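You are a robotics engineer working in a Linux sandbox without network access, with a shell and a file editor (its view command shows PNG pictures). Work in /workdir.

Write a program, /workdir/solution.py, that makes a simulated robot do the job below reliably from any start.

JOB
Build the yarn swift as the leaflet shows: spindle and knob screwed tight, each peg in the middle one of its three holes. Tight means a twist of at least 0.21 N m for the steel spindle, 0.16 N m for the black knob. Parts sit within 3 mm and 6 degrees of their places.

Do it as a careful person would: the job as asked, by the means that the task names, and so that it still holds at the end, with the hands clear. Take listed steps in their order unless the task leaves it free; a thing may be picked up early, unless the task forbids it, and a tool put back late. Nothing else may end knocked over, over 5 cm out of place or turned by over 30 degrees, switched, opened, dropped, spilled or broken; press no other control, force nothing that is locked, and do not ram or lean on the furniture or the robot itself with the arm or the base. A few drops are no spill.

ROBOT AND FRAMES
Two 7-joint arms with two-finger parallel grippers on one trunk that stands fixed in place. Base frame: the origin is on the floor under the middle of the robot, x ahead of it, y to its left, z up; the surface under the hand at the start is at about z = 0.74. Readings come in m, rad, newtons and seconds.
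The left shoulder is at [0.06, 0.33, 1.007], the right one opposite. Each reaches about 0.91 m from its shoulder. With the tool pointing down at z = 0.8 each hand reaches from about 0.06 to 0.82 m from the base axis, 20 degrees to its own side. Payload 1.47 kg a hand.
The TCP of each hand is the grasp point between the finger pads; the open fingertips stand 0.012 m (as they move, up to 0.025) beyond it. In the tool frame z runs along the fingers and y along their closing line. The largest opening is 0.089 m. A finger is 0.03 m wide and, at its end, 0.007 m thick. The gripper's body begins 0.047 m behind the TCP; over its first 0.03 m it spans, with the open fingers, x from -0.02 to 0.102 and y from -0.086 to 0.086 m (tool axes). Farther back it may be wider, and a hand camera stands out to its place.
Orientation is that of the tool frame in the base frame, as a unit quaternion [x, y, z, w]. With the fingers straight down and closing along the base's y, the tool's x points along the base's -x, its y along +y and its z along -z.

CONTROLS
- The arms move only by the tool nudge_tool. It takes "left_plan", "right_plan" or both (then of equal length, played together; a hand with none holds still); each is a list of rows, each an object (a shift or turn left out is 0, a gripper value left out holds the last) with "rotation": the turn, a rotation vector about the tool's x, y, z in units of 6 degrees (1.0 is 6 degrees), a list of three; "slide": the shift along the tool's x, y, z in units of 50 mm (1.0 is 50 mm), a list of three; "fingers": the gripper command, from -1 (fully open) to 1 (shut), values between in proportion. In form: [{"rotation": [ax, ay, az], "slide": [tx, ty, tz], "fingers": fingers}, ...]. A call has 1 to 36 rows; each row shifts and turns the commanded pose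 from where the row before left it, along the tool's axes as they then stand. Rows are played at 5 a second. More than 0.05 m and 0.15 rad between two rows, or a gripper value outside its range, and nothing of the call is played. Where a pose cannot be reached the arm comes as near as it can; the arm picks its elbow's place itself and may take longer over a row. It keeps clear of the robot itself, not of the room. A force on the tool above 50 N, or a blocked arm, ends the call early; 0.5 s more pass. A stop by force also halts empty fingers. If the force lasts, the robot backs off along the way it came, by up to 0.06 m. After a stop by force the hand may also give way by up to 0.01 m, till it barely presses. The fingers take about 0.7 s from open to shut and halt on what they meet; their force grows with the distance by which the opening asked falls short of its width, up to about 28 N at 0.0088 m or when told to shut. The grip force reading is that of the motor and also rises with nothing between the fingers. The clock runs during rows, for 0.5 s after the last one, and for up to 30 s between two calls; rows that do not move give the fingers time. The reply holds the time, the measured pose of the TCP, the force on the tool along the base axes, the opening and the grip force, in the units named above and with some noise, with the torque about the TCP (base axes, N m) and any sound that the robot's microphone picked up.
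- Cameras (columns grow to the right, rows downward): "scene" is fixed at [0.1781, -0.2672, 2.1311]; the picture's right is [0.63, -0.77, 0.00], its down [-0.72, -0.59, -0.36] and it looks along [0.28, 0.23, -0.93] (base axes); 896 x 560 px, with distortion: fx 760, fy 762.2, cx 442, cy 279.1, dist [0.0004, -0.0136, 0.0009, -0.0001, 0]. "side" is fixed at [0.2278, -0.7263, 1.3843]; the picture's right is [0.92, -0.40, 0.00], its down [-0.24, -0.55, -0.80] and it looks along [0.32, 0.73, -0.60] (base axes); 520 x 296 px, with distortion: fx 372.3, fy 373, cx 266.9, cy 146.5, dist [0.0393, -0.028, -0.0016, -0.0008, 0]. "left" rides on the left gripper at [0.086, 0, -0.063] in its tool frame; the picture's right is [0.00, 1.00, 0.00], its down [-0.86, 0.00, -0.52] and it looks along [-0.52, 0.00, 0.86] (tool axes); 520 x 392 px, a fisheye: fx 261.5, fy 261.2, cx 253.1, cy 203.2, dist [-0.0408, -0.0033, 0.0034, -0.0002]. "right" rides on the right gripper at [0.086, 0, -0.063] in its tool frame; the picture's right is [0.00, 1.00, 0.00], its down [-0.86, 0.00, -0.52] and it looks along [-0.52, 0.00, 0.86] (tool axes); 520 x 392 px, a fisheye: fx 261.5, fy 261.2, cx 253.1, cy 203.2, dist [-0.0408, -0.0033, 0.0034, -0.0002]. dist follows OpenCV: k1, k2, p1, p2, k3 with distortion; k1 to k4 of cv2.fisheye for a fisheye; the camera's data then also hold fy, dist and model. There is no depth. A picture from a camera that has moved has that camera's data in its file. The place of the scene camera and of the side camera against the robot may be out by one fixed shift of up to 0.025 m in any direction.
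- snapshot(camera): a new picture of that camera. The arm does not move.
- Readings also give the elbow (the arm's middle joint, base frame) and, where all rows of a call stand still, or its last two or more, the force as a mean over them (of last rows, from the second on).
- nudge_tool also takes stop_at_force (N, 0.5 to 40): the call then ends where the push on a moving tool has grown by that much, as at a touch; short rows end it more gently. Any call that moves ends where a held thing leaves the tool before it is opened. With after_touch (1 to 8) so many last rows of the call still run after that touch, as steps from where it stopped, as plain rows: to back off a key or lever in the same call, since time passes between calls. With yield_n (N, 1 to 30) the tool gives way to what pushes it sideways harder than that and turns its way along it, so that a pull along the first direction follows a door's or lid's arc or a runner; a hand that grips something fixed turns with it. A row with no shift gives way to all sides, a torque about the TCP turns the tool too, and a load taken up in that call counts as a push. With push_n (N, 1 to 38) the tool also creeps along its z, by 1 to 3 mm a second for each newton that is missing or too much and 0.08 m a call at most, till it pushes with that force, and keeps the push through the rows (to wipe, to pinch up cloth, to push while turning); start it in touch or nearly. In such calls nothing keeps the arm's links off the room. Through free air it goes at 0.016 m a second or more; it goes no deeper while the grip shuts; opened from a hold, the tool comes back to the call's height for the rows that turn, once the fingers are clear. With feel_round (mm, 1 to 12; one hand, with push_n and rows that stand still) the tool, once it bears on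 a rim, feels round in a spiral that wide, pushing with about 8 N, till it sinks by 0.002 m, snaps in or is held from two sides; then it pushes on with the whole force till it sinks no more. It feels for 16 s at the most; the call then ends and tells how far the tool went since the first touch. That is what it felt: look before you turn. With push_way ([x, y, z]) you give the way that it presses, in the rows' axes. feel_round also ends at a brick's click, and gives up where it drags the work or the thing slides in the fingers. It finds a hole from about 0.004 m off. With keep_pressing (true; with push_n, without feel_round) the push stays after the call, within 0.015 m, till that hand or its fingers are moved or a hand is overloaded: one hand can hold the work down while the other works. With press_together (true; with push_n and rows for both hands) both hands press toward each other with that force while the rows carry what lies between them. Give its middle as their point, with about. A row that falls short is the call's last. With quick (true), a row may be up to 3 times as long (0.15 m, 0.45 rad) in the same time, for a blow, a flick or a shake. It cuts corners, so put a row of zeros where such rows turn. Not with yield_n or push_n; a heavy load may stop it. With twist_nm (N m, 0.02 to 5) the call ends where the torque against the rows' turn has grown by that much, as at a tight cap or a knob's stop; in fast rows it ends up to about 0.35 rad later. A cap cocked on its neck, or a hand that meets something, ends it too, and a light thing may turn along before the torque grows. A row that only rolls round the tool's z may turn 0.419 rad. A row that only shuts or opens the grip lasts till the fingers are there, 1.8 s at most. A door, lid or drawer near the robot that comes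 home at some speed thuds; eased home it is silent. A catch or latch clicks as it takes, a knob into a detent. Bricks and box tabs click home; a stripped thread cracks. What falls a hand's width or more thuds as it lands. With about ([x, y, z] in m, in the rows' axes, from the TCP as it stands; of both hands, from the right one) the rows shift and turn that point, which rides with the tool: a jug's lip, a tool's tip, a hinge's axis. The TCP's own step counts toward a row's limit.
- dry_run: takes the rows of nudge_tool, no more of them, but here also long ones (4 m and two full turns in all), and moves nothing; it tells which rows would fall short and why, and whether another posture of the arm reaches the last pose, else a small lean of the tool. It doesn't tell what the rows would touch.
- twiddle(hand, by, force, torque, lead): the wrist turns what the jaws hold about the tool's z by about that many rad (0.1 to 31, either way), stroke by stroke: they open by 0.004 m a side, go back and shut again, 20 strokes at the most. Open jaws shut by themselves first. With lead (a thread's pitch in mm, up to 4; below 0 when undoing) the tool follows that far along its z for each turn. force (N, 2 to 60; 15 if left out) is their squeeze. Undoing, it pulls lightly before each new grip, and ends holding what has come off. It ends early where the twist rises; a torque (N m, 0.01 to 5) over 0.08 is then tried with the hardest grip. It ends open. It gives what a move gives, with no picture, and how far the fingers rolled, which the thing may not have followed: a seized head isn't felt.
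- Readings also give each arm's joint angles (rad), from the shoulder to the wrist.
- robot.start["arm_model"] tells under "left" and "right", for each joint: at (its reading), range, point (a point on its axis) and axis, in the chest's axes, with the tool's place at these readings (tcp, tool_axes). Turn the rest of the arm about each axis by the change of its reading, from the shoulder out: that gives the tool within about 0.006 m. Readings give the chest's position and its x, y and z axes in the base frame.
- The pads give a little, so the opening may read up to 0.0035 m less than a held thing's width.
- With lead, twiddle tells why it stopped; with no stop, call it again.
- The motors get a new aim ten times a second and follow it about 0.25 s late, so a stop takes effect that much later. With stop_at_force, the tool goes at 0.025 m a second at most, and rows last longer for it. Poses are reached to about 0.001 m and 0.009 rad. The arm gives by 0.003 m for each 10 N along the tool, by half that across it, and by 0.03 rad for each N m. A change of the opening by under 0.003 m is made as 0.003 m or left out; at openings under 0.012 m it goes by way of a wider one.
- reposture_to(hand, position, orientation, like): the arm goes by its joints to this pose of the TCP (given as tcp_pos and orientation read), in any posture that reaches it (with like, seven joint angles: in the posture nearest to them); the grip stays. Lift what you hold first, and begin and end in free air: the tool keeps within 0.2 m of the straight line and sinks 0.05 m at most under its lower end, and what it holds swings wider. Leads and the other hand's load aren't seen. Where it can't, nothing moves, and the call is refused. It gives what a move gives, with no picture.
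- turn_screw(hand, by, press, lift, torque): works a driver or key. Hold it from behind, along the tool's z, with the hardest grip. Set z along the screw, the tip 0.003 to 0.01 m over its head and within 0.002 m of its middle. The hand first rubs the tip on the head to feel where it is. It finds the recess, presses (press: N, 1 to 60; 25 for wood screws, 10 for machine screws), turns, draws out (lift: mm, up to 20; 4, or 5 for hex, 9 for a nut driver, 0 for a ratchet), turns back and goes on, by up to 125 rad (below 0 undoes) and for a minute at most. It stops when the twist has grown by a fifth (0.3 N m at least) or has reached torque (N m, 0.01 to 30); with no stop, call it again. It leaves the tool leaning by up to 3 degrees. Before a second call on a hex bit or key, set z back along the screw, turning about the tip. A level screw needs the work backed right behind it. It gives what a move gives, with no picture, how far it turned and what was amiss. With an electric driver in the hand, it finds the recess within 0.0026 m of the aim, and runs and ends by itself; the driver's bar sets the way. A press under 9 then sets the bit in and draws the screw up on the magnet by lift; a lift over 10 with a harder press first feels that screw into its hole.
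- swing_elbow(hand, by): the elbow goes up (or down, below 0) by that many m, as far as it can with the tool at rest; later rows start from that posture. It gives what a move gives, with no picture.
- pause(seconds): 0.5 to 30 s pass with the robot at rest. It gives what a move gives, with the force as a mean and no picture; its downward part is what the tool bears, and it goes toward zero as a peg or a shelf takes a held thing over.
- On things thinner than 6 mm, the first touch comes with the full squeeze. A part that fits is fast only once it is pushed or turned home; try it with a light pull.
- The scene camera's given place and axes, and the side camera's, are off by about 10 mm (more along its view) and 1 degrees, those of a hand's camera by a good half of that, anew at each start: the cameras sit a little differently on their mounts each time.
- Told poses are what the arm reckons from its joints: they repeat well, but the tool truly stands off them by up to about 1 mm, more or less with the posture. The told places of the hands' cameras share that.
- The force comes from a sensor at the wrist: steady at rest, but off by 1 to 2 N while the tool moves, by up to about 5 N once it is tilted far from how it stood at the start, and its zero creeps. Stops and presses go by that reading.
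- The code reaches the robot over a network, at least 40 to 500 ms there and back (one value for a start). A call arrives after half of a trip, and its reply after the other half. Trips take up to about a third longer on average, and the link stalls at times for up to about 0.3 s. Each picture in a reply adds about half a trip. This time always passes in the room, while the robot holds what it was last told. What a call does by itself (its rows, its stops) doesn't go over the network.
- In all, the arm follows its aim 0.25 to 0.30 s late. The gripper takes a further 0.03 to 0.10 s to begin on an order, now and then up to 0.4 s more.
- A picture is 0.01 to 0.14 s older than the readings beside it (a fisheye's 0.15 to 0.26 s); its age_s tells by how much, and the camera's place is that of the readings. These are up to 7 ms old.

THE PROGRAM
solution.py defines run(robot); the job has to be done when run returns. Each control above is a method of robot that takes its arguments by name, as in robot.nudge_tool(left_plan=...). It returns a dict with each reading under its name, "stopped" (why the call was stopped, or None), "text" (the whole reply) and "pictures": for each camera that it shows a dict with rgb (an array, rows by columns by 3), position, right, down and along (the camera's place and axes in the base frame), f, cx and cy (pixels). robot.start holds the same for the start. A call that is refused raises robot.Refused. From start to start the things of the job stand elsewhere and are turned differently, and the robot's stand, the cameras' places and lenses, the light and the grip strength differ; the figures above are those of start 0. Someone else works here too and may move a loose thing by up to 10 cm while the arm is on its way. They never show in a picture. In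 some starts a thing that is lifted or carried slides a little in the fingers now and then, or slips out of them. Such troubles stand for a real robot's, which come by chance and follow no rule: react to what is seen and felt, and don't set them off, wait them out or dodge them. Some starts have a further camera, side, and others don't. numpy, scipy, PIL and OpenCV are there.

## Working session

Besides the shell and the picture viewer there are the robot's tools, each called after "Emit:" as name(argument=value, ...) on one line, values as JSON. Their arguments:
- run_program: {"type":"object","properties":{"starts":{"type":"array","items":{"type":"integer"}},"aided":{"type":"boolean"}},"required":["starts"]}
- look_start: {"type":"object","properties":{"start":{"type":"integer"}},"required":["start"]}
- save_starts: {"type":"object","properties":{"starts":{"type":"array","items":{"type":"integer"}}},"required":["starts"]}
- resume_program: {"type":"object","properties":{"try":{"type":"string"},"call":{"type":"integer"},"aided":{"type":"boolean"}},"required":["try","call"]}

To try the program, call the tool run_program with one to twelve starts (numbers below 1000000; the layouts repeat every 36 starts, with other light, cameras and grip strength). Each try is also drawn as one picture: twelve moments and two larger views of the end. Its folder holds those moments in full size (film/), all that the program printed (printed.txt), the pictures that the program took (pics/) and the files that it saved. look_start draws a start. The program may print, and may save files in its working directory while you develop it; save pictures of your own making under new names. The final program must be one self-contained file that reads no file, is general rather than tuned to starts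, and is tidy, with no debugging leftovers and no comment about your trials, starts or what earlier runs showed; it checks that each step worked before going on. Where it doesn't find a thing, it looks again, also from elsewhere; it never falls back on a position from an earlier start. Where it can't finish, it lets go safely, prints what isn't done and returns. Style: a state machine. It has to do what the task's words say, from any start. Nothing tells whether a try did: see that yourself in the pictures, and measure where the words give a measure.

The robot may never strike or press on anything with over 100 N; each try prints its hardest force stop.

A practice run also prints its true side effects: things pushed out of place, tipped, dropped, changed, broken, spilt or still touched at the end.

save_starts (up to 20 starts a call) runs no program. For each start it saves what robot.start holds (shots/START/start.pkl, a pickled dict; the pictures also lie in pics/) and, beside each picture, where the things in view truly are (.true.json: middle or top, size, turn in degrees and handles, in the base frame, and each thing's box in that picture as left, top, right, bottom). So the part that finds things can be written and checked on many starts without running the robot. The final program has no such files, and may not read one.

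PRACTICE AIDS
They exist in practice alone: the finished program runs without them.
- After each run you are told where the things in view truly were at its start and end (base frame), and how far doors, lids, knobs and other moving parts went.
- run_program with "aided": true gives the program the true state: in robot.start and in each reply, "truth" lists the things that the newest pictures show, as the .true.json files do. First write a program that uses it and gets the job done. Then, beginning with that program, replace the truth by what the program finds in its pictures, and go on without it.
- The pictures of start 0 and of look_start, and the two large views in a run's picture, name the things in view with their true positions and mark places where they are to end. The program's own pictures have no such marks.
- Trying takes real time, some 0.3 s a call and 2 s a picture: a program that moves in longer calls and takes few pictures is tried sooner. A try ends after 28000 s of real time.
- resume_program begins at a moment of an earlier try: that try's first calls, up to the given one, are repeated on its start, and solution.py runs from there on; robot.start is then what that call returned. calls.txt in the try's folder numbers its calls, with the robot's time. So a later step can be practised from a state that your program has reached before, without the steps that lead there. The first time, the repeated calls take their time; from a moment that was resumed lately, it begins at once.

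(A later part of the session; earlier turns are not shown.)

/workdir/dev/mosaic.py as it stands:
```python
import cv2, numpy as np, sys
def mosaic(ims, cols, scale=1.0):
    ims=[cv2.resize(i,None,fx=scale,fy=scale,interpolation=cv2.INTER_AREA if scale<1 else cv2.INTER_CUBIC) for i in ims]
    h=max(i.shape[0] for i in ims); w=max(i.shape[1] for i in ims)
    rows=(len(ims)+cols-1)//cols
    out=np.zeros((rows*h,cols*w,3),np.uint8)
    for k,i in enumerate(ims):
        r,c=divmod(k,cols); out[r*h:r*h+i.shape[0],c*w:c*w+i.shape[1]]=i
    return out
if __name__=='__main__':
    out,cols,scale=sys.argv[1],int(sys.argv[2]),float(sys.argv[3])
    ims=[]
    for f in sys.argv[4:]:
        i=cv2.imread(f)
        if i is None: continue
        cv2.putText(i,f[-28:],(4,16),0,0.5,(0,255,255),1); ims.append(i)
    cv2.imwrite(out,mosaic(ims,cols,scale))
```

```bash
cd /workdir; ls; ls src dev runs; cat src/a_geometry.py
```

```text
dev
pics
runs
shots
solution.py
src
start0
tmp
dev:
ba1.py
cam.py
colstat.py
crop.py
expA.py
expB.py
expC.py
explib.py
head.py
head2.py
kin.py
layouts.py
lib.py
meas.py
mosaic.py
ov1.py
showlog.py
startmodel.py
t1.py
truth.py

runs:
003_start3
004_start3
005_start3
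006_start3
007_start3
008_start3
009_start3
010_start3
011_start3
012_start3
013_start3
014_start0
014_start11
014_start12
014_start2
014_start20
014_start22
014_start25
014_start31
014_start33
014_start34
014_start7
014_start8

src:
a_geometry.py
b_vision.py
"""Builds the yarn swift: feet, spindle, spacer, rings, arms, knob and pegs, in the leaflet's order.

The hand cameras are calibrated on the parts themselves and every part is located by fitting its
outline. Grasps and paths are checked against a model of the table top. A state machine runs the
steps; each step looks before it grips, checks its result, and is taken up again after a mishap.
"""
import itertools
from dataclasses import dataclass
from functools import cached_property, lru_cache

import cv2
import numpy as np
from scipy.spatial.transform import Rotation

MM = 0.001
DEG = np.pi / 180
TABLE = 0.740
UP = np.array([0.0, 0.0, 1.0])
HANDS = ("left", "right")
SIDE = {"left": 1.0, "right": -1.0}
OTHER = {"left": "right", "right": "left"}
WIDEST = 0.0888
PITCH = 1.25 * MM


# ---------------------------------------------------------------------------------------------
# Poses (4 x 4 matrices)
# ---------------------------------------------------------------------------------------------

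def pose(rotation=None, place=(0, 0, 0)):
    result = np.eye(4)
    if rotation is not None:
        result[:3, :3] = rotation
    result[:3, 3] = place
    return result


def shift(x=0.0, y=0.0, z=0.0):
    return pose(place=(x, y, z))


def turn(x=0.0, y=0.0, z=0.0):
    """The pose that turns by the rotation vector (x, y, z)."""
    return pose(cv2.Rodrigues(np.array([x, y, z], float))[0])


def inverse(a):
    return pose(a[:3, :3].T, -a[:3, :3].T @ a[:3, 3])


def apply(a, points):
    return np.asarray(points, float) @ a[:3, :3].T + a[:3, 3]


def moved(a, step):
    """The pose shifted along the base axes."""
    return pose(a[:3, :3], a[:3, 3] + step)


def turned_about(a, centre, angle):
    """The pose turned about the upright line through centre."""
    return shift(*centre) @ turn(z=angle) @ shift(*-np.asarray(centre)) @ a


def rotation_between(a, b):
    """The rotation vector from pose a to pose b, in the axes of a."""
    return Rotation.from_matrix(a[:3, :3].T @ b[:3, :3]).as_rotvec()


def norm(v):
    return np.linalg.norm(v, axis=-1)


def unit(v):
    return v / (norm(v)[..., None] + 1e-12)


def level(angle):
    return np.array([np.cos(angle), np.sin(angle), 0.0])


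def bearing(v):
    return np.arctan2(v[1], v[0])


def wrap(angle, period=2 * np.pi):
    return (angle + period / 2) % period - period / 2


def lean(a):
    """The angle between the pose's z axis and the vertical."""
    return np.arccos(np.clip(a[2, 2], -1, 1))


def pointing_down(heading, tilt=0.0):
    """A tool pose whose camera looks along heading, its fingers tilted that way by tilt."""
    return turn(z=heading) @ turn(y=np.pi - tilt)


# ---------------------------------------------------------------------------------------------
# Shapes
# ---------------------------------------------------------------------------------------------

class Shape:
    """A union of boxes (x0, x1, y0, y1, z0, z1) and drums about z (radius, z0, z1), given in mm.

    Holes (x, y, z, radius, facing) are rims on faces that look up (1) or down (-1) along z.
    """

    def __init__(self, material, boxes=(), drums=(), holes=(), spacing=4.0):
        self.material = material
        self.boxes = np.array(boxes, float).reshape(-1, 3, 2) * MM
        self.drums = np.array(drums, float).reshape(-1, 3) * MM
        self.holes = np.array(holes, float).reshape(-1, 5) * [MM, MM, MM, MM, 1]
        self.spacing = spacing * MM
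        self.hulls = [np.array(list(itertools.product(*box))) for box in self.boxes]
        self.hulls += [np.vstack([self.circle(r, z, 16)[0] for z in ends]) for r, *ends in self.drums]
        self.corners = np.vstack(self.hulls)
        self.middle = (self.corners.min(0) + self.corners.max(0)) / 2
        self.radius = norm(self.corners - self.middle).max()

    @staticmethod
    def circle(radius, z, count):
        """Points on a circle about the z axis, and their tangents."""
        a = (np.arange(count) + 0.5) * 2 * np.pi / count
        return (np.c_[radius * np.cos(a), radius * np.sin(a), np.full(count, z)],
                np.c_[-np.sin(a), np.cos(a), np.zeros(count)])

    def steps(self, low, high, margin=0.0):
        return np.linspace(low + margin, high - margin, int((high - low) / self.spacing) + 2)

    @cached_property
    def skin(self):
        """Points all over the surface."""
        points = [np.array(np.meshgrid(*[self.steps(*span) for span in box])).reshape(3, -1).T
                  for box in self.boxes]
        points += [self.circle(radius, z, 20)[0] for r, *ends in self.drums
                   for z in self.steps(*ends) for radius in (r, r / 2)]
        points = np.vstack(points)
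        return points[self.distance(points) > -0.2 * MM]

    @cached_property
    def edges(self):
        """Points on the sharp edges, their tangents, and which way a hole's rim faces (else 0)."""
        found = []
        for box, axis in itertools.product(self.boxes, range(3)):
            spans = [self.steps(*span, 1.5 * MM) if k == axis else span for k, span in enumerate(box)]
            points = np.array(np.meshgrid(*spans)).reshape(3, -1).T
            found.append((points, np.tile(np.eye(3)[axis], (len(points), 1)), 0))
        for radius, *ends in self.drums:
            found += [(*self.circle(radius, z, int(8 + radius / (0.6 * MM))), 0) for z in ends]
        for x, y, z, radius, facing in self.holes:
            points, tangents = self.circle(radius, z, 16)
            found.append((points + [x, y, 0], tangents, facing))
        return (np.vstack([f[0] for f in found]), np.vstack([f[1] for f in found]),
                np.concatenate([np.full(len(f[0]), f[2]) for f in found]))

    def flanks(self, eye):
        """Points on the lines where the drums turn away from an eye."""
        points = [np.zeros((0, 3))]
        for radius, *ends in self.drums:
            if norm(eye[:2]) > 1.05 * radius:
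                for side in (-1, 1):
                    rim = radius * level(bearing(eye) + side * np.arccos(radius / norm(eye[:2])))
                    points.append(rim + np.outer(self.steps(*ends, 1.0 * MM), UP))
        return np.vstack(points)

    def distance(self, points):
        """The signed distance of each point from the shape."""
        best = np.full(len(points), np.inf)
        excess = [np.abs(points - box.mean(1)) - np.diff(box).T / 2 for box in self.boxes]
        excess += [np.c_[norm(points[:, :2]) - r, np.abs(points[:, 2] - (a + b) / 2) - (b - a) / 2]
                   for r, a, b in self.drums]
        for e in excess:
            best = np.minimum(best, norm(np.maximum(e, 0)) + np.minimum(e.max(1), 0))
        return best

    def cast(self, eye, rays):
        """How far along each ray the shape is hit; infinity for a miss."""
        rays = np.where(np.abs(rays) < 1e-9, 1e-9, rays)
        spans = []
        for box in self.boxes:
            a, b = (box[:, 0] - eye) / rays, (box[:, 1] - eye) / rays
            spans.append((np.minimum(a, b).max(1), np.maximum(a, b).min(1)))
        for radius, low, high in self.drums:
            flat = (rays[:, :2] ** 2).sum(1)
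            centre = -(rays[:, :2] @ eye[:2]) / flat
            square = centre ** 2 - (eye[:2] @ eye[:2] - radius ** 2) / flat
            half = np.where(square > 0, np.sqrt(np.abs(square)), -1.0)
            a, b = (low - eye[2]) / rays[:, 2], (high - eye[2]) / rays[:, 2]
            spans.append((np.maximum(centre - half, np.minimum(a, b)),
                          np.minimum(centre + half, np.maximum(a, b))))
        return np.min([np.where((near < far) & (near > 0), near, np.inf) for near, far in spans], 0)


def bar(material, length, width, height, notch_up, hole_places, hole_radius):
    """A bar with a half-lap notch in its middle."""
    x, y, gap = length / 2, width / 2, width / 2 + 0.5
    bridge = (0, height / 2) if notch_up else (height / 2, height)
    holes = [(0, 0, bridge[1], hole_radius, 1), (0, 0, bridge[0], hole_radius, -1)]
    for place, side in itertools.product(hole_places, (-1, 1)):
        holes += [(side * place, 0, height, hole_radius, 1), (side * place, 0, 0, hole_radius, -1)]
    return Shape(material, holes=holes, spacing=5.0, boxes=[
        (-x, -gap, -y, y, 0, height), (gap, x, -y, y, 0, height), (-gap, gap, -y, y, *bridge)])


def sleeve(material, radius, height):
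    return Shape(material, drums=[(radius, 0, height)], holes=[(0, 0, height, 4.2, 1), (0, 0, 0, 4.2, -1)])


# Each part's origin is the middle of its underside as it sits in the finished swift.
SHAPES = {
    "beech foot": bar("beech", 200, 38, 26, True, (), 4.35),
    "walnut foot": bar("walnut", 200, 38, 26, False, (), 4.35),
    "beech arm": bar("beech", 330, 28, 18, True, (70, 110, 150), 4.2),
    "walnut arm": bar("walnut", 330, 28, 18, False, (70, 110, 150), 4.2),
    "spacer": sleeve("walnut", 14, 26),
    "ring": sleeve("brass", 13.5, 8),
    "spindle": Shape("steel", drums=[(3.8, 0, 21), (15, 21, 37), (4, 37, 108)], spacing=3.0),
    "knob": Shape("black", drums=[(10, 0, 6), (14.6, 6, 20)]),
    "peg": Shape("beech", drums=[(3.9, 0, 15), (7, 15, 84), (8.5, 84, 93)]),
    "block": Shape("beech", boxes=[(-82.5, 82.5, -47.5, 47.5, 0, 26)], holes=[(55, 0, 26, 4.55, 1)], spacing=5.0),
    "leaflet": Shape("paper", boxes=[(0, 3, -210, 210, 0, 282)], spacing=12.0),
}
LEAFLET_LEAN = 20 * DEG
PEG_SOCKETS = [np.array([x, y, 11]) * MM for x in (-50, 0) for y in (-25, 25)]
PEG_RADIUS = 110 * MM


def fingertip(opening):
    """How far the fingertips stand beyond the TCP; the fingers swing on links."""
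    return np.sqrt(0.055 ** 2 - (0.035465 - (WIDEST - opening) / 2) ** 2) - 0.030039


@lru_cache(maxsize=None)
def gripper_shape(opening_mm):
    half, tip = opening_mm / 2, fingertip(opening_mm * MM) / MM
    boxes = [(-20, 30, -48, 48, -77, -47), (-38, 40, -48, 48, -150, -77), (-58, -33, -22, 22, -122, -78),
             (73, 110, -18, 18, -100, -62), (30, 85, -12, 12, -125, -85)]
    for side in (-1, 1):
        for x, inner, outer, low, high in ((15, 0, 7, tip - 12, tip), (15, 0, 13, tip - 45, tip - 12),
                                           (17, 0, 25, tip - 64, tip - 42), (18, 5, 42, -88, tip - 64)):
            boxes.append((-x, x, *sorted((side * (half + inner), side * (half + outer))), low, high))
    return Shape("black", boxes=boxes, drums=[(48, -270, -150)], spacing=10.0)


def gripper(opening):
    """The gripper with its camera and the wrist, in the tool frame."""
    return gripper_shape(int(round(min(max(opening, 0.0), WIDEST) / MM)))


@dataclass(eq=False)
class Body:
    """A shape at a pose. A part's kind is its key in SHAPES."""
    kind: str
    shape: Shape
    pose: np.ndarray

    @property
    def place(self):
        return self.pose[:3, 3]

    @property
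    def middle(self):
        return apply(self.pose, self.shape.middle)

    def at(self, new_pose):
        return Body(self.kind, self.shape, new_pose)

    def skin(self):
        return apply(self.pose, self.shape.skin)

    def distance(self, points):
        return self.shape.distance(apply(inverse(self.pose), points))

    def cast(self, eye, rays):
        return self.shape.cast(apply(inverse(self.pose), eye), rays @ self.pose[:3, :3])


def part(kind, part_pose):
    return Body(kind, SHAPES[kind], part_pose)


def resting(kind, attitude):
    """The pose of a part that lies in that attitude, its middle over the origin, on z = 0."""
    shape = SHAPES[kind]
    middle = apply(attitude, shape.middle)
    return shift(-middle[0], -middle[1], -apply(attitude, shape.corners)[:, 2].min()) @ attitude


# The ways in which each part can lie; the first is the usual one.
BAR_ATTITUDES = [np.eye(4), turn(x=np.pi), turn(x=np.pi / 2)]
ATTITUDES = {kind: BAR_ATTITUDES for kind in SHAPES if kind.endswith(("foot", "arm"))}
ATTITUDES.update({
    "spacer": [np.eye(4), turn(y=np.pi / 2)],
    "ring": [np.eye(4), turn(y=np.pi / 2)],
    "knob": [np.eye(4), turn(y=np.pi), turn(y=np.pi / 2)],
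    "spindle": [turn(y=98.5 * DEG), np.eye(4)],
    "peg": [turn(y=88.8 * DEG)],
    "block": [np.eye(4)],
})
```

```bash
cd /workdir; cat src/b_vision.py; cat dev/lib.py; cat dev/t1.py
```

```text
# ---------------------------------------------------------------------------------------------
# Pictures
# ---------------------------------------------------------------------------------------------

WARM = ("beech", "walnut", "brass")


def ramp(value, low, high):
    return np.clip((value - low) / (high - low), 0, 1).astype(np.float32)


def sample(image, pixels):
    pixels = np.asarray(pixels, np.float32)
    return cv2.remap(image, pixels[..., 0], pixels[..., 1], cv2.INTER_LINEAR, borderMode=cv2.BORDER_REPLICATE)


class View:
    """A hand camera's picture, with the grippers as they stood when it was taken."""

    def __init__(self, picture, hand, mount, grippers):
        axes = Rotation.from_matrix(np.c_[picture["right"], picture["down"], picture["along"]]).as_matrix()
        self.told = pose(axes, picture["position"])
        self.pose = self.told @ mount
        self.hand, self.grippers = hand, grippers
        self.focal = np.array([picture["f"], picture.get("fy", picture["f"])])
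        self.centre = np.array([picture["cx"], picture["cy"]])
        self.lens = np.r_[picture["dist"][3::-1], 1.0]
        self.rgb = cv2.GaussianBlur(np.asarray(picture["rgb"], np.float32), (0, 0), 0.6)
        self.size = np.array(self.rgb.shape[1::-1])
        self.classify()

    @property
    def eye(self):
        return self.pose[:3, 3]

    def pixels(self, points, camera=None):
        q = apply(inverse(self.pose if camera is None else camera), points)
        off_axis = norm(q[..., :2]) + 1e-12
        angle = np.arctan2(off_axis, q[..., 2])
        return q[..., :2] * (angle * np.polyval(self.lens, angle ** 2) / off_axis)[..., None] * self.focal + self.centre

    def rays(self, pixels):
        q = (pixels - self.centre) / self.focal
        reach = angle = norm(q) + 1e-12
        for _ in range(6):
            angle = reach / np.polyval(self.lens, angle ** 2)
        local = np.concatenate([q * (np.sin(angle) / reach)[..., None], np.cos(angle)[..., None]], -1)
        return local @ self.pose[:3, :3].T

    def shows(self, pixels, margin=4):
        inside = ((pixels > margin) & (pixels < self.size - 1 - margin)).all(-1)
        return inside & (norm((pixels - self.centre) / self.focal) < 0.98)

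    def classify(self):
        """Sorts the pixels into materials by their tint against the table's."""
        logs = np.log(cv2.GaussianBlur(self.rgb, (0, 0), 0.7) + 4)
        orange, red = logs[..., 0] - logs[..., 2], logs[..., 0] - logs[..., 1]
        rows, columns = np.mgrid[2:self.size[1]:4, 2:self.size[0]:4]
        grid = np.stack([columns, rows], -1)
        rays = self.rays(grid)
        hidden = np.any([np.isfinite(body.cast(self.eye, rays.reshape(-1, 3))) for body in self.grippers], 0)
        hidden = cv2.dilate(hidden.reshape(rows.shape).astype(np.uint8), np.ones((5, 5)))
        self.open = 1 - cv2.resize(hidden.astype(np.float32), tuple(self.size))
        spots = self.eye + rays * ((TABLE - self.eye[2]) / np.minimum(rays[..., 2], -0.01))[..., None]
        table = (self.shows(grid) & (hidden == 0) & (orange[rows, columns] < 0.42)
                 & (np.abs(spots[..., 0] - 0.53) < 0.25) & (np.abs(spots[..., 1]) < 0.36))
        tints = [np.median(t[rows, columns][table]) for t in (orange, red)] if table.sum() > 300 else (0.12, 0.02)
        orange, red = orange - tints[0], red - tints[1]
        self.warmth = self.rgb[..., 0] - np.float32(np.exp(tints[0] + 0.05)) * self.rgb[..., 2]
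        warm = ramp(orange, 0.28, 0.45)
        walnut = ramp(red - 0.10 - 0.37 * orange, -0.02, 0.02)
        brass = ramp(0.30 * orange - red, -0.03, 0.03)
        self.light = logs[..., 1]
        self.materials = {"warm": warm, "walnut": warm * walnut, "brass": warm * brass,
                          "beech": warm * (1 - walnut) * (1 - brass)}


# ---------------------------------------------------------------------------------------------
# Fitting a part's outline to pictures
# ---------------------------------------------------------------------------------------------

@dataclass
class Trace:
    """Points of a part's outline in one view, and where the picture has its edges beside them."""
    view: View
    points: np.ndarray
    normals: np.ndarray
    edges: np.ndarray
    found: np.ndarray

    def misses(self, part_pose, camera=None):
        """How many pixels each point lies outside of its edge."""
        return (self.view.pixels(apply(part_pose, self.points), camera) * self.normals).sum(1) - self.edges


def outline(view, body, others):
    """The part's visible outline and hole rims: points, pixels, outward normals, which are rims."""
    shape, eye = body.shape, apply(inverse(body.pose), view.eye)
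    points, tangents, facing = shape.edges
    flanks = shape.flanks(eye)
    points, tangents = np.vstack([points, flanks]), np.vstack([tangents, np.tile(UP, (len(flanks), 1))])
    facing = np.r_[facing, np.zeros(len(flanks))]
    depth, rays = norm(points - eye), unit(points - eye)
    across = unit(np.cross(rays, tangents))
    ahead, behind = (shape.cast(eye, rays + side * 2e-4 * across) for side in (1, -1))
    rim = (facing * rays[:, 2] < -0.3) & (ahead > depth - 0.5 * MM)
    keep = rim | ((facing == 0) & (np.isfinite(ahead) != np.isfinite(behind)))
    outward = np.where(rim, np.sign((across * np.cross(UP, tangents)).sum(1)), np.where(np.isfinite(ahead), -1, 1))
    points, rim, depth = points[keep], rim[keep], depth[keep]
    rays, across = rays[keep] @ body.pose[:3, :3].T, (across * outward[:, None])[keep] @ body.pose[:3, :3].T
    pixels = view.pixels(view.eye + rays)
    along = unit(view.pixels(view.eye + rays + 1e-3 * np.cross(across, rays)) - pixels)
    normals = along[:, ::-1] * [1, -1]
    normals *= np.sign(((view.pixels(view.eye + rays + 1e-3 * across) - pixels) * normals).sum(1))[:, None]

    keep = view.shows(pixels)
    inner, outer = unit(rays - 0.008 * across), unit(rays + 0.012 * across)
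    for other in others + view.grippers:
        towards = other.middle - view.eye
        if not keep.any() or norm(np.cross(rays[keep], towards)).min() > other.shape.radius + 0.01:
            continue
        beside = other.cast(view.eye, outer)
        keep &= np.minimum(other.cast(view.eye, inner), beside) > depth
        alike = {shape.material, other.shape.material}
        if alike <= set(WARM) or alike == {"black"}:
            keep &= rim | np.isinf(beside)
    return points[keep], pixels[keep], normals[keep], rim[keep]


def trace(view, body, others, reach):
    """Looks for the part's edges within reach pixels of where they should be."""
    points, pixels, normals, rim = outline(view, body, others)
    if len(points) < 6:
        return None
    offsets = np.arange(-reach - 2.5, reach + 2.51, 0.5)
    spots = pixels[:, None] + normals[:, None] * offsets[:, None]
    rgb = sample(view.rgb, spots)

    def fall(profile):
        return profile[:, :-4] - profile[:, 4:]

    if body.shape.material in WARM:
        warmth = sample(view.warmth, spots)
        rough = np.where(rim[:, None], fall(np.log(rgb[..., 0] + 20)) / 0.2, fall(warmth / (rgb[..., 0] + 30)) / 0.08)
        fine = fall(warmth)
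    elif body.shape.material == "black":
        rough, fine = -fall(np.log(rgb[..., 0] + 8)) / 0.09, -fall(rgb[..., 0])
    else:
        rough = fine = np.abs(fall(np.log(rgb + 8))).max(-1) / 0.09
    offsets = offsets[2:-2]
    peak = (rough[:, 3:-3] >= rough[:, 2:-4]) & (rough[:, 3:-3] >= rough[:, 4:-2])
    merit = np.minimum(rough[:, 3:-3], 2.0) * peak * np.exp(-0.5 * (offsets[3:-3] / reach) ** 2)
    best = merit.argmax(1) + 3
    rows = np.arange(len(best))
    window = best[:, None] + np.arange(-3, 4)
    mass = fine[rows[:, None], window]
    mass = np.maximum(mass - 0.5 * mass.max(1, keepdims=True), 0) + 1e-9
    where = (mass * offsets[window]).sum(1) / mass.sum(1)
    found = (rough[rows, best] > 1) & (merit.max(1) > 0)
    return Trace(view, points, normals, (pixels * normals).sum(1) + where, found)


def solve(errors, traces, spread, tolerance, x):
    """A robust least-squares step from x. errors(x): the traces' errors; spread: x's prior about zero."""
    weights = np.concatenate([t.found * min(1.0, 30 / max(t.found.sum(), 1)) / 0.4 ** 2 for t in traces])
    start = errors(x)
    slopes = np.array([(errors(x + 1e-3 * step) - start) / 1e-3 for step in np.diag(spread)]).T
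    step = np.zeros(len(x))
    for scale in tolerance * np.array([4, 2, 1, 1, 1]):
        weighed = slopes.T * weights / (1 + ((start + slopes @ step) / scale) ** 2) ** 2
        step = -np.linalg.solve(weighed @ slopes + np.eye(len(x)), weighed @ start + x / spread)
    return x + step * spread


def nudged(body, x, axes):
    """The body's pose shifted by x[:3] and turned about its middle by x[3:6], along those axes."""
    frame = pose(axes, body.middle)
    return frame @ shift(*x[:3]) @ turn(*x[3:6]) @ inverse(frame) @ body.pose


@dataclass
class Match:
    """A fitted part: the share of its outline that the pictures bear out, and how many points that is."""
    body: Body
    share: float
    count: int

    def __bool__(self):
        return bool(self.share > (0.5 if self.body.shape.material in ("steel", "paper") else 0.6) and self.count >= 12)


def judge(body, views, others):
    traces = [t for t in (trace(view, body, others, 3) for view in views) if t]
    agree = sum(np.sum(t.found * ramp(np.abs(t.misses(body.pose)), 1.8, 0.8)) for t in traces)
    return Match(body, agree / max(sum(len(t.points) for t in traces), 1), int(agree))


def fit(body, views, others, spread, axes=None, reaches=(8, 5, 3, 3)):
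    """Fits the part to the views. spread: how far it may shift (mm) and turn (degrees) on each axis."""
    spread = np.r_[np.array(spread) * [MM, MM, MM, DEG, DEG, DEG], 0.3] + 1e-7
    x = np.zeros(7)
    for reach in reaches:
        now = body.at(nudged(body, x, axes))
        traces = [t for t in (trace(view, now, others, reach) for view in views) if t]
        if not traces:
            break

        def errors(y):
            return np.concatenate([t.misses(nudged(body, y, axes)) + y[6] for t in traces])

        x = solve(errors, traces, spread, 0.25 * reach, x)
    return judge(body.at(nudged(body, x, axes)), views, others)


LYING = (15, 15, 0, 0, 0, 8)


# ---------------------------------------------------------------------------------------------
# Searching the table
# ---------------------------------------------------------------------------------------------

CELL = 2 * MM
WHOLE_TABLE = np.array([[0.15, -0.62], [1.0, 0.62]])


class Plan:
    """The views laid onto a level plane, as maps whose rows run along x and columns along y."""

    def __init__(self, views, bounds, height, known):
        self.origin = np.maximum(bounds[0], WHOLE_TABLE[0])
        counts = np.maximum(np.ceil((np.minimum(bounds[1], WHOLE_TABLE[1]) - self.origin) / CELL), 2).astype(int)
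        self.spots = np.dstack([*(np.mgrid[:counts[0], :counts[1]] * CELL + self.origin[:, None, None]),
                                np.full(counts, height)])
        self.layers = []
        for view in views:
            pixels = view.pixels(self.spots)
            steep = (view.eye[2] - height) / norm(self.spots - view.eye)
            weight = (view.shows(pixels) * sample(view.open, pixels) * ramp(steep, 0.4, 1.0) ** 2).astype(np.float32)
            taken = np.zeros(counts, np.uint8)
            for body in known:
                for hull in body.shape.hulls:
                    corners = apply(body.pose, hull)
                    stretch = (view.eye[2] - height) / np.maximum(view.eye[2] - corners[:, 2:], 0.01)
                    cells = ((view.eye + (corners - view.eye) * stretch)[:, :2] - self.origin) / CELL
                    cv2.fillConvexPoly(taken, cv2.convexHull(np.rint(cells[:, ::-1]).astype(np.int32)), 1)
            if weight.any():
                self.layers.append((view, pixels, weight, 1 - cv2.dilate(taken, np.ones((3, 3)))))

    def evidence(self, material):
        """From 0 to 1, how much each cell looks like the material and belongs to no known part."""
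        total, weights = (np.zeros(self.spots.shape[:2], np.float32) for _ in range(2))
        for view, pixels, weight, free in self.layers:
            if material in view.materials:
                looks = sample(view.materials[material], pixels)
            else:
                light = sample(view.light, pixels)
                cold = 1 - cv2.dilate(sample(view.materials["warm"], pixels), np.ones((3, 3)))
                if material == "black":
                    looks = cold * ramp(cv2.morphologyEx(light, cv2.MORPH_BLACKHAT, np.ones((25, 25))), 0.08, 0.35)
                elif material == "steel":
                    looks = cold * ramp(cv2.morphologyEx(light, cv2.MORPH_GRADIENT, np.ones((3, 3))), 0.1, 0.35)
                else:
                    looks = ramp(cv2.morphologyEx(light, cv2.MORPH_TOPHAT, np.ones((1, 1))), 0.1, 0.3)
            total += weight * looks * free
            weights += weight * (0.15 + 0.85 * free)
        return total / (weights + 0.02)


def stencil(body):
    """A filter that rewards the body's footprint and marks down the band around it."""
    half = int(body.shape.radius / CELL) + 7
    inside = np.zeros((2 * half + 1, 2 * half + 1), np.uint8)
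    for hull in body.shape.hulls:
        cells = apply(body.pose, hull)[:, 1::-1] / CELL + half
        cv2.fillConvexPoly(inside, cv2.convexHull(np.rint(cells * 16).astype(np.int32)), 1, shift=4)
    away = cv2.distanceTransform(1 - inside, cv2.DIST_L2, 3)
    band = (away > 2) & (away <= 6)
    return (inside / inside.sum() - 0.7 * band / band.sum()).astype(np.float32)


def headings(kind, attitude):
    """The turns about the vertical that make a part in this attitude look different."""
    shape = SHAPES[kind]
    if len(shape.drums) and abs(attitude[2, 2]) > 0.99:
        return [0.0]
    both_ways = kind in ("spindle", "peg", "knob", "block")
    return np.arange(0, 360 if both_ways else 180, 4 if shape.radius > 0.07 else 12) * DEG


def candidates(kind, attitude, views, known, bounds, floor, most):
    """The likeliest poses for a part that lies in this attitude on a surface at height floor."""
    lying = part(kind, resting(kind, attitude))
    top = apply(lying.pose, lying.shape.corners)[:, 2].max()
    plan = Plan(views, bounds, floor + (0.03 if top > 0.05 else 0.45 * top if kind == "spindle" else 0.8 * top), known)
    evidence = plan.evidence(lying.shape.material)
    best, yaw = np.zeros_like(evidence), np.zeros_like(evidence)
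    for angle in headings(kind, attitude):
        merit = cv2.filter2D(evidence, -1, stencil(lying.at(turn(z=angle) @ lying.pose)), borderType=cv2.BORDER_CONSTANT)
        yaw[merit > best] = angle
        best = np.maximum(best, merit)
    found = []
    while len(found) < most and best.max() > 0.15:
        row, column = np.unravel_index(best.argmax(), best.shape)
        found.append(shift(*plan.spots[row, column, :2], floor) @ turn(z=yaw[row, column]) @ lying.pose)
        cv2.circle(best, (int(column), int(row)), 10, 0, -1)
    return found
import sys,pickle,glob,time,types; sys.path.insert(0,'/workdir/dev')
from mosaic import mosaic
_src=''.join(open(f).read() for f in sorted(glob.glob('/workdir/src/[a-z]_*.py')))
open('/workdir/tmp/built.py','w').write(_src); sys.path.insert(0,'/workdir/tmp')
from built import *
np.set_printoptions(precision=3,suppress=True,linewidth=170)
def tool(r,h): return pose(Rotation.from_quat(r[h+'_orientation']).as_matrix(),r[h+'_tcp_pos'])
def mkview(e,mounts=None):
    return View(e[2],e[1],np.eye(4) if mounts is None else mounts[e[1]],[Body('gripper',gripper(e[3][h+'_gripper_width']),tool(e[3],h)) for h in HANDS])
NAMES={'wooden spacer':'spacer','brass bearing ring':'ring','steel spindle':'spindle','black knob':'knob','peg block':'block','wooden peg':'peg'}
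def truths(L):
    out=[]
    for e in L:
        for t in e[4] or []:
            if 'centre' in t and not any(o[0]==NAMES.get(t['name'],t['name']) and norm(o[1]-t['centre'])<0.01 for o in out): out.append((NAMES.get(t['name'],t['name']),np.array(t['centre']),t['yaw'],t['tilt']))
    return out
def drawfit(view,bodies,s=1.5,others=None,gamma=0.8):
    im=cv2.resize(np.uint8(255*(view.rgb[...,::-1]/255)**gamma),None,fx=s,fy=s,interpolation=cv2.INTER_CUBIC)
    for b in bodies:
        t=trace(view,b,[o for o in (others if others is not None else bodies) if o is not b],3)
        if not t: continue
        px=view.pixels(apply(b.pose,t.points)); m=t.misses(b.pose)
        for p,f,d in zip(px,t.found,m):
            cv2.circle(im,tuple(int(v) for v in ((p+.5)*s-.5)*16),14,(0,255,0) if f and abs(d)<1 else (0,255,255) if f and abs(d)<1.8 else (0,0,255),-1,cv2.LINE_AA,4)
    return im
from lib import *
for d in sorted(glob.glob('/workdir/runs/014_*'))[:12]:
    L=pickle.load(open(d+'/log.pkl','rb')); T=truths(L); t0=time.time()
    V=[mkview(e) for e in L if e[0]=='survey']; t1=time.time(); s=d[-7:]
    for kind in ('beech foot','walnut foot','beech arm','walnut arm','block'):
        c=candidates(kind,np.eye(4),V,[],WHOLE_TABLE,TABLE,1)[0]; t=[t for t in T if t[0]==kind][0]
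        s+=' | %s %.0f'%(((c[:2,3]-t[1][:2])*1000).round(0),np.degrees(wrap(bearing(c[:3,0])-t[2]*DEG-(np.pi/2 if kind=='block' else 0),np.pi)))
    print(s,'%.1f %.1f'%(t1-t0,time.time()-t1))
```

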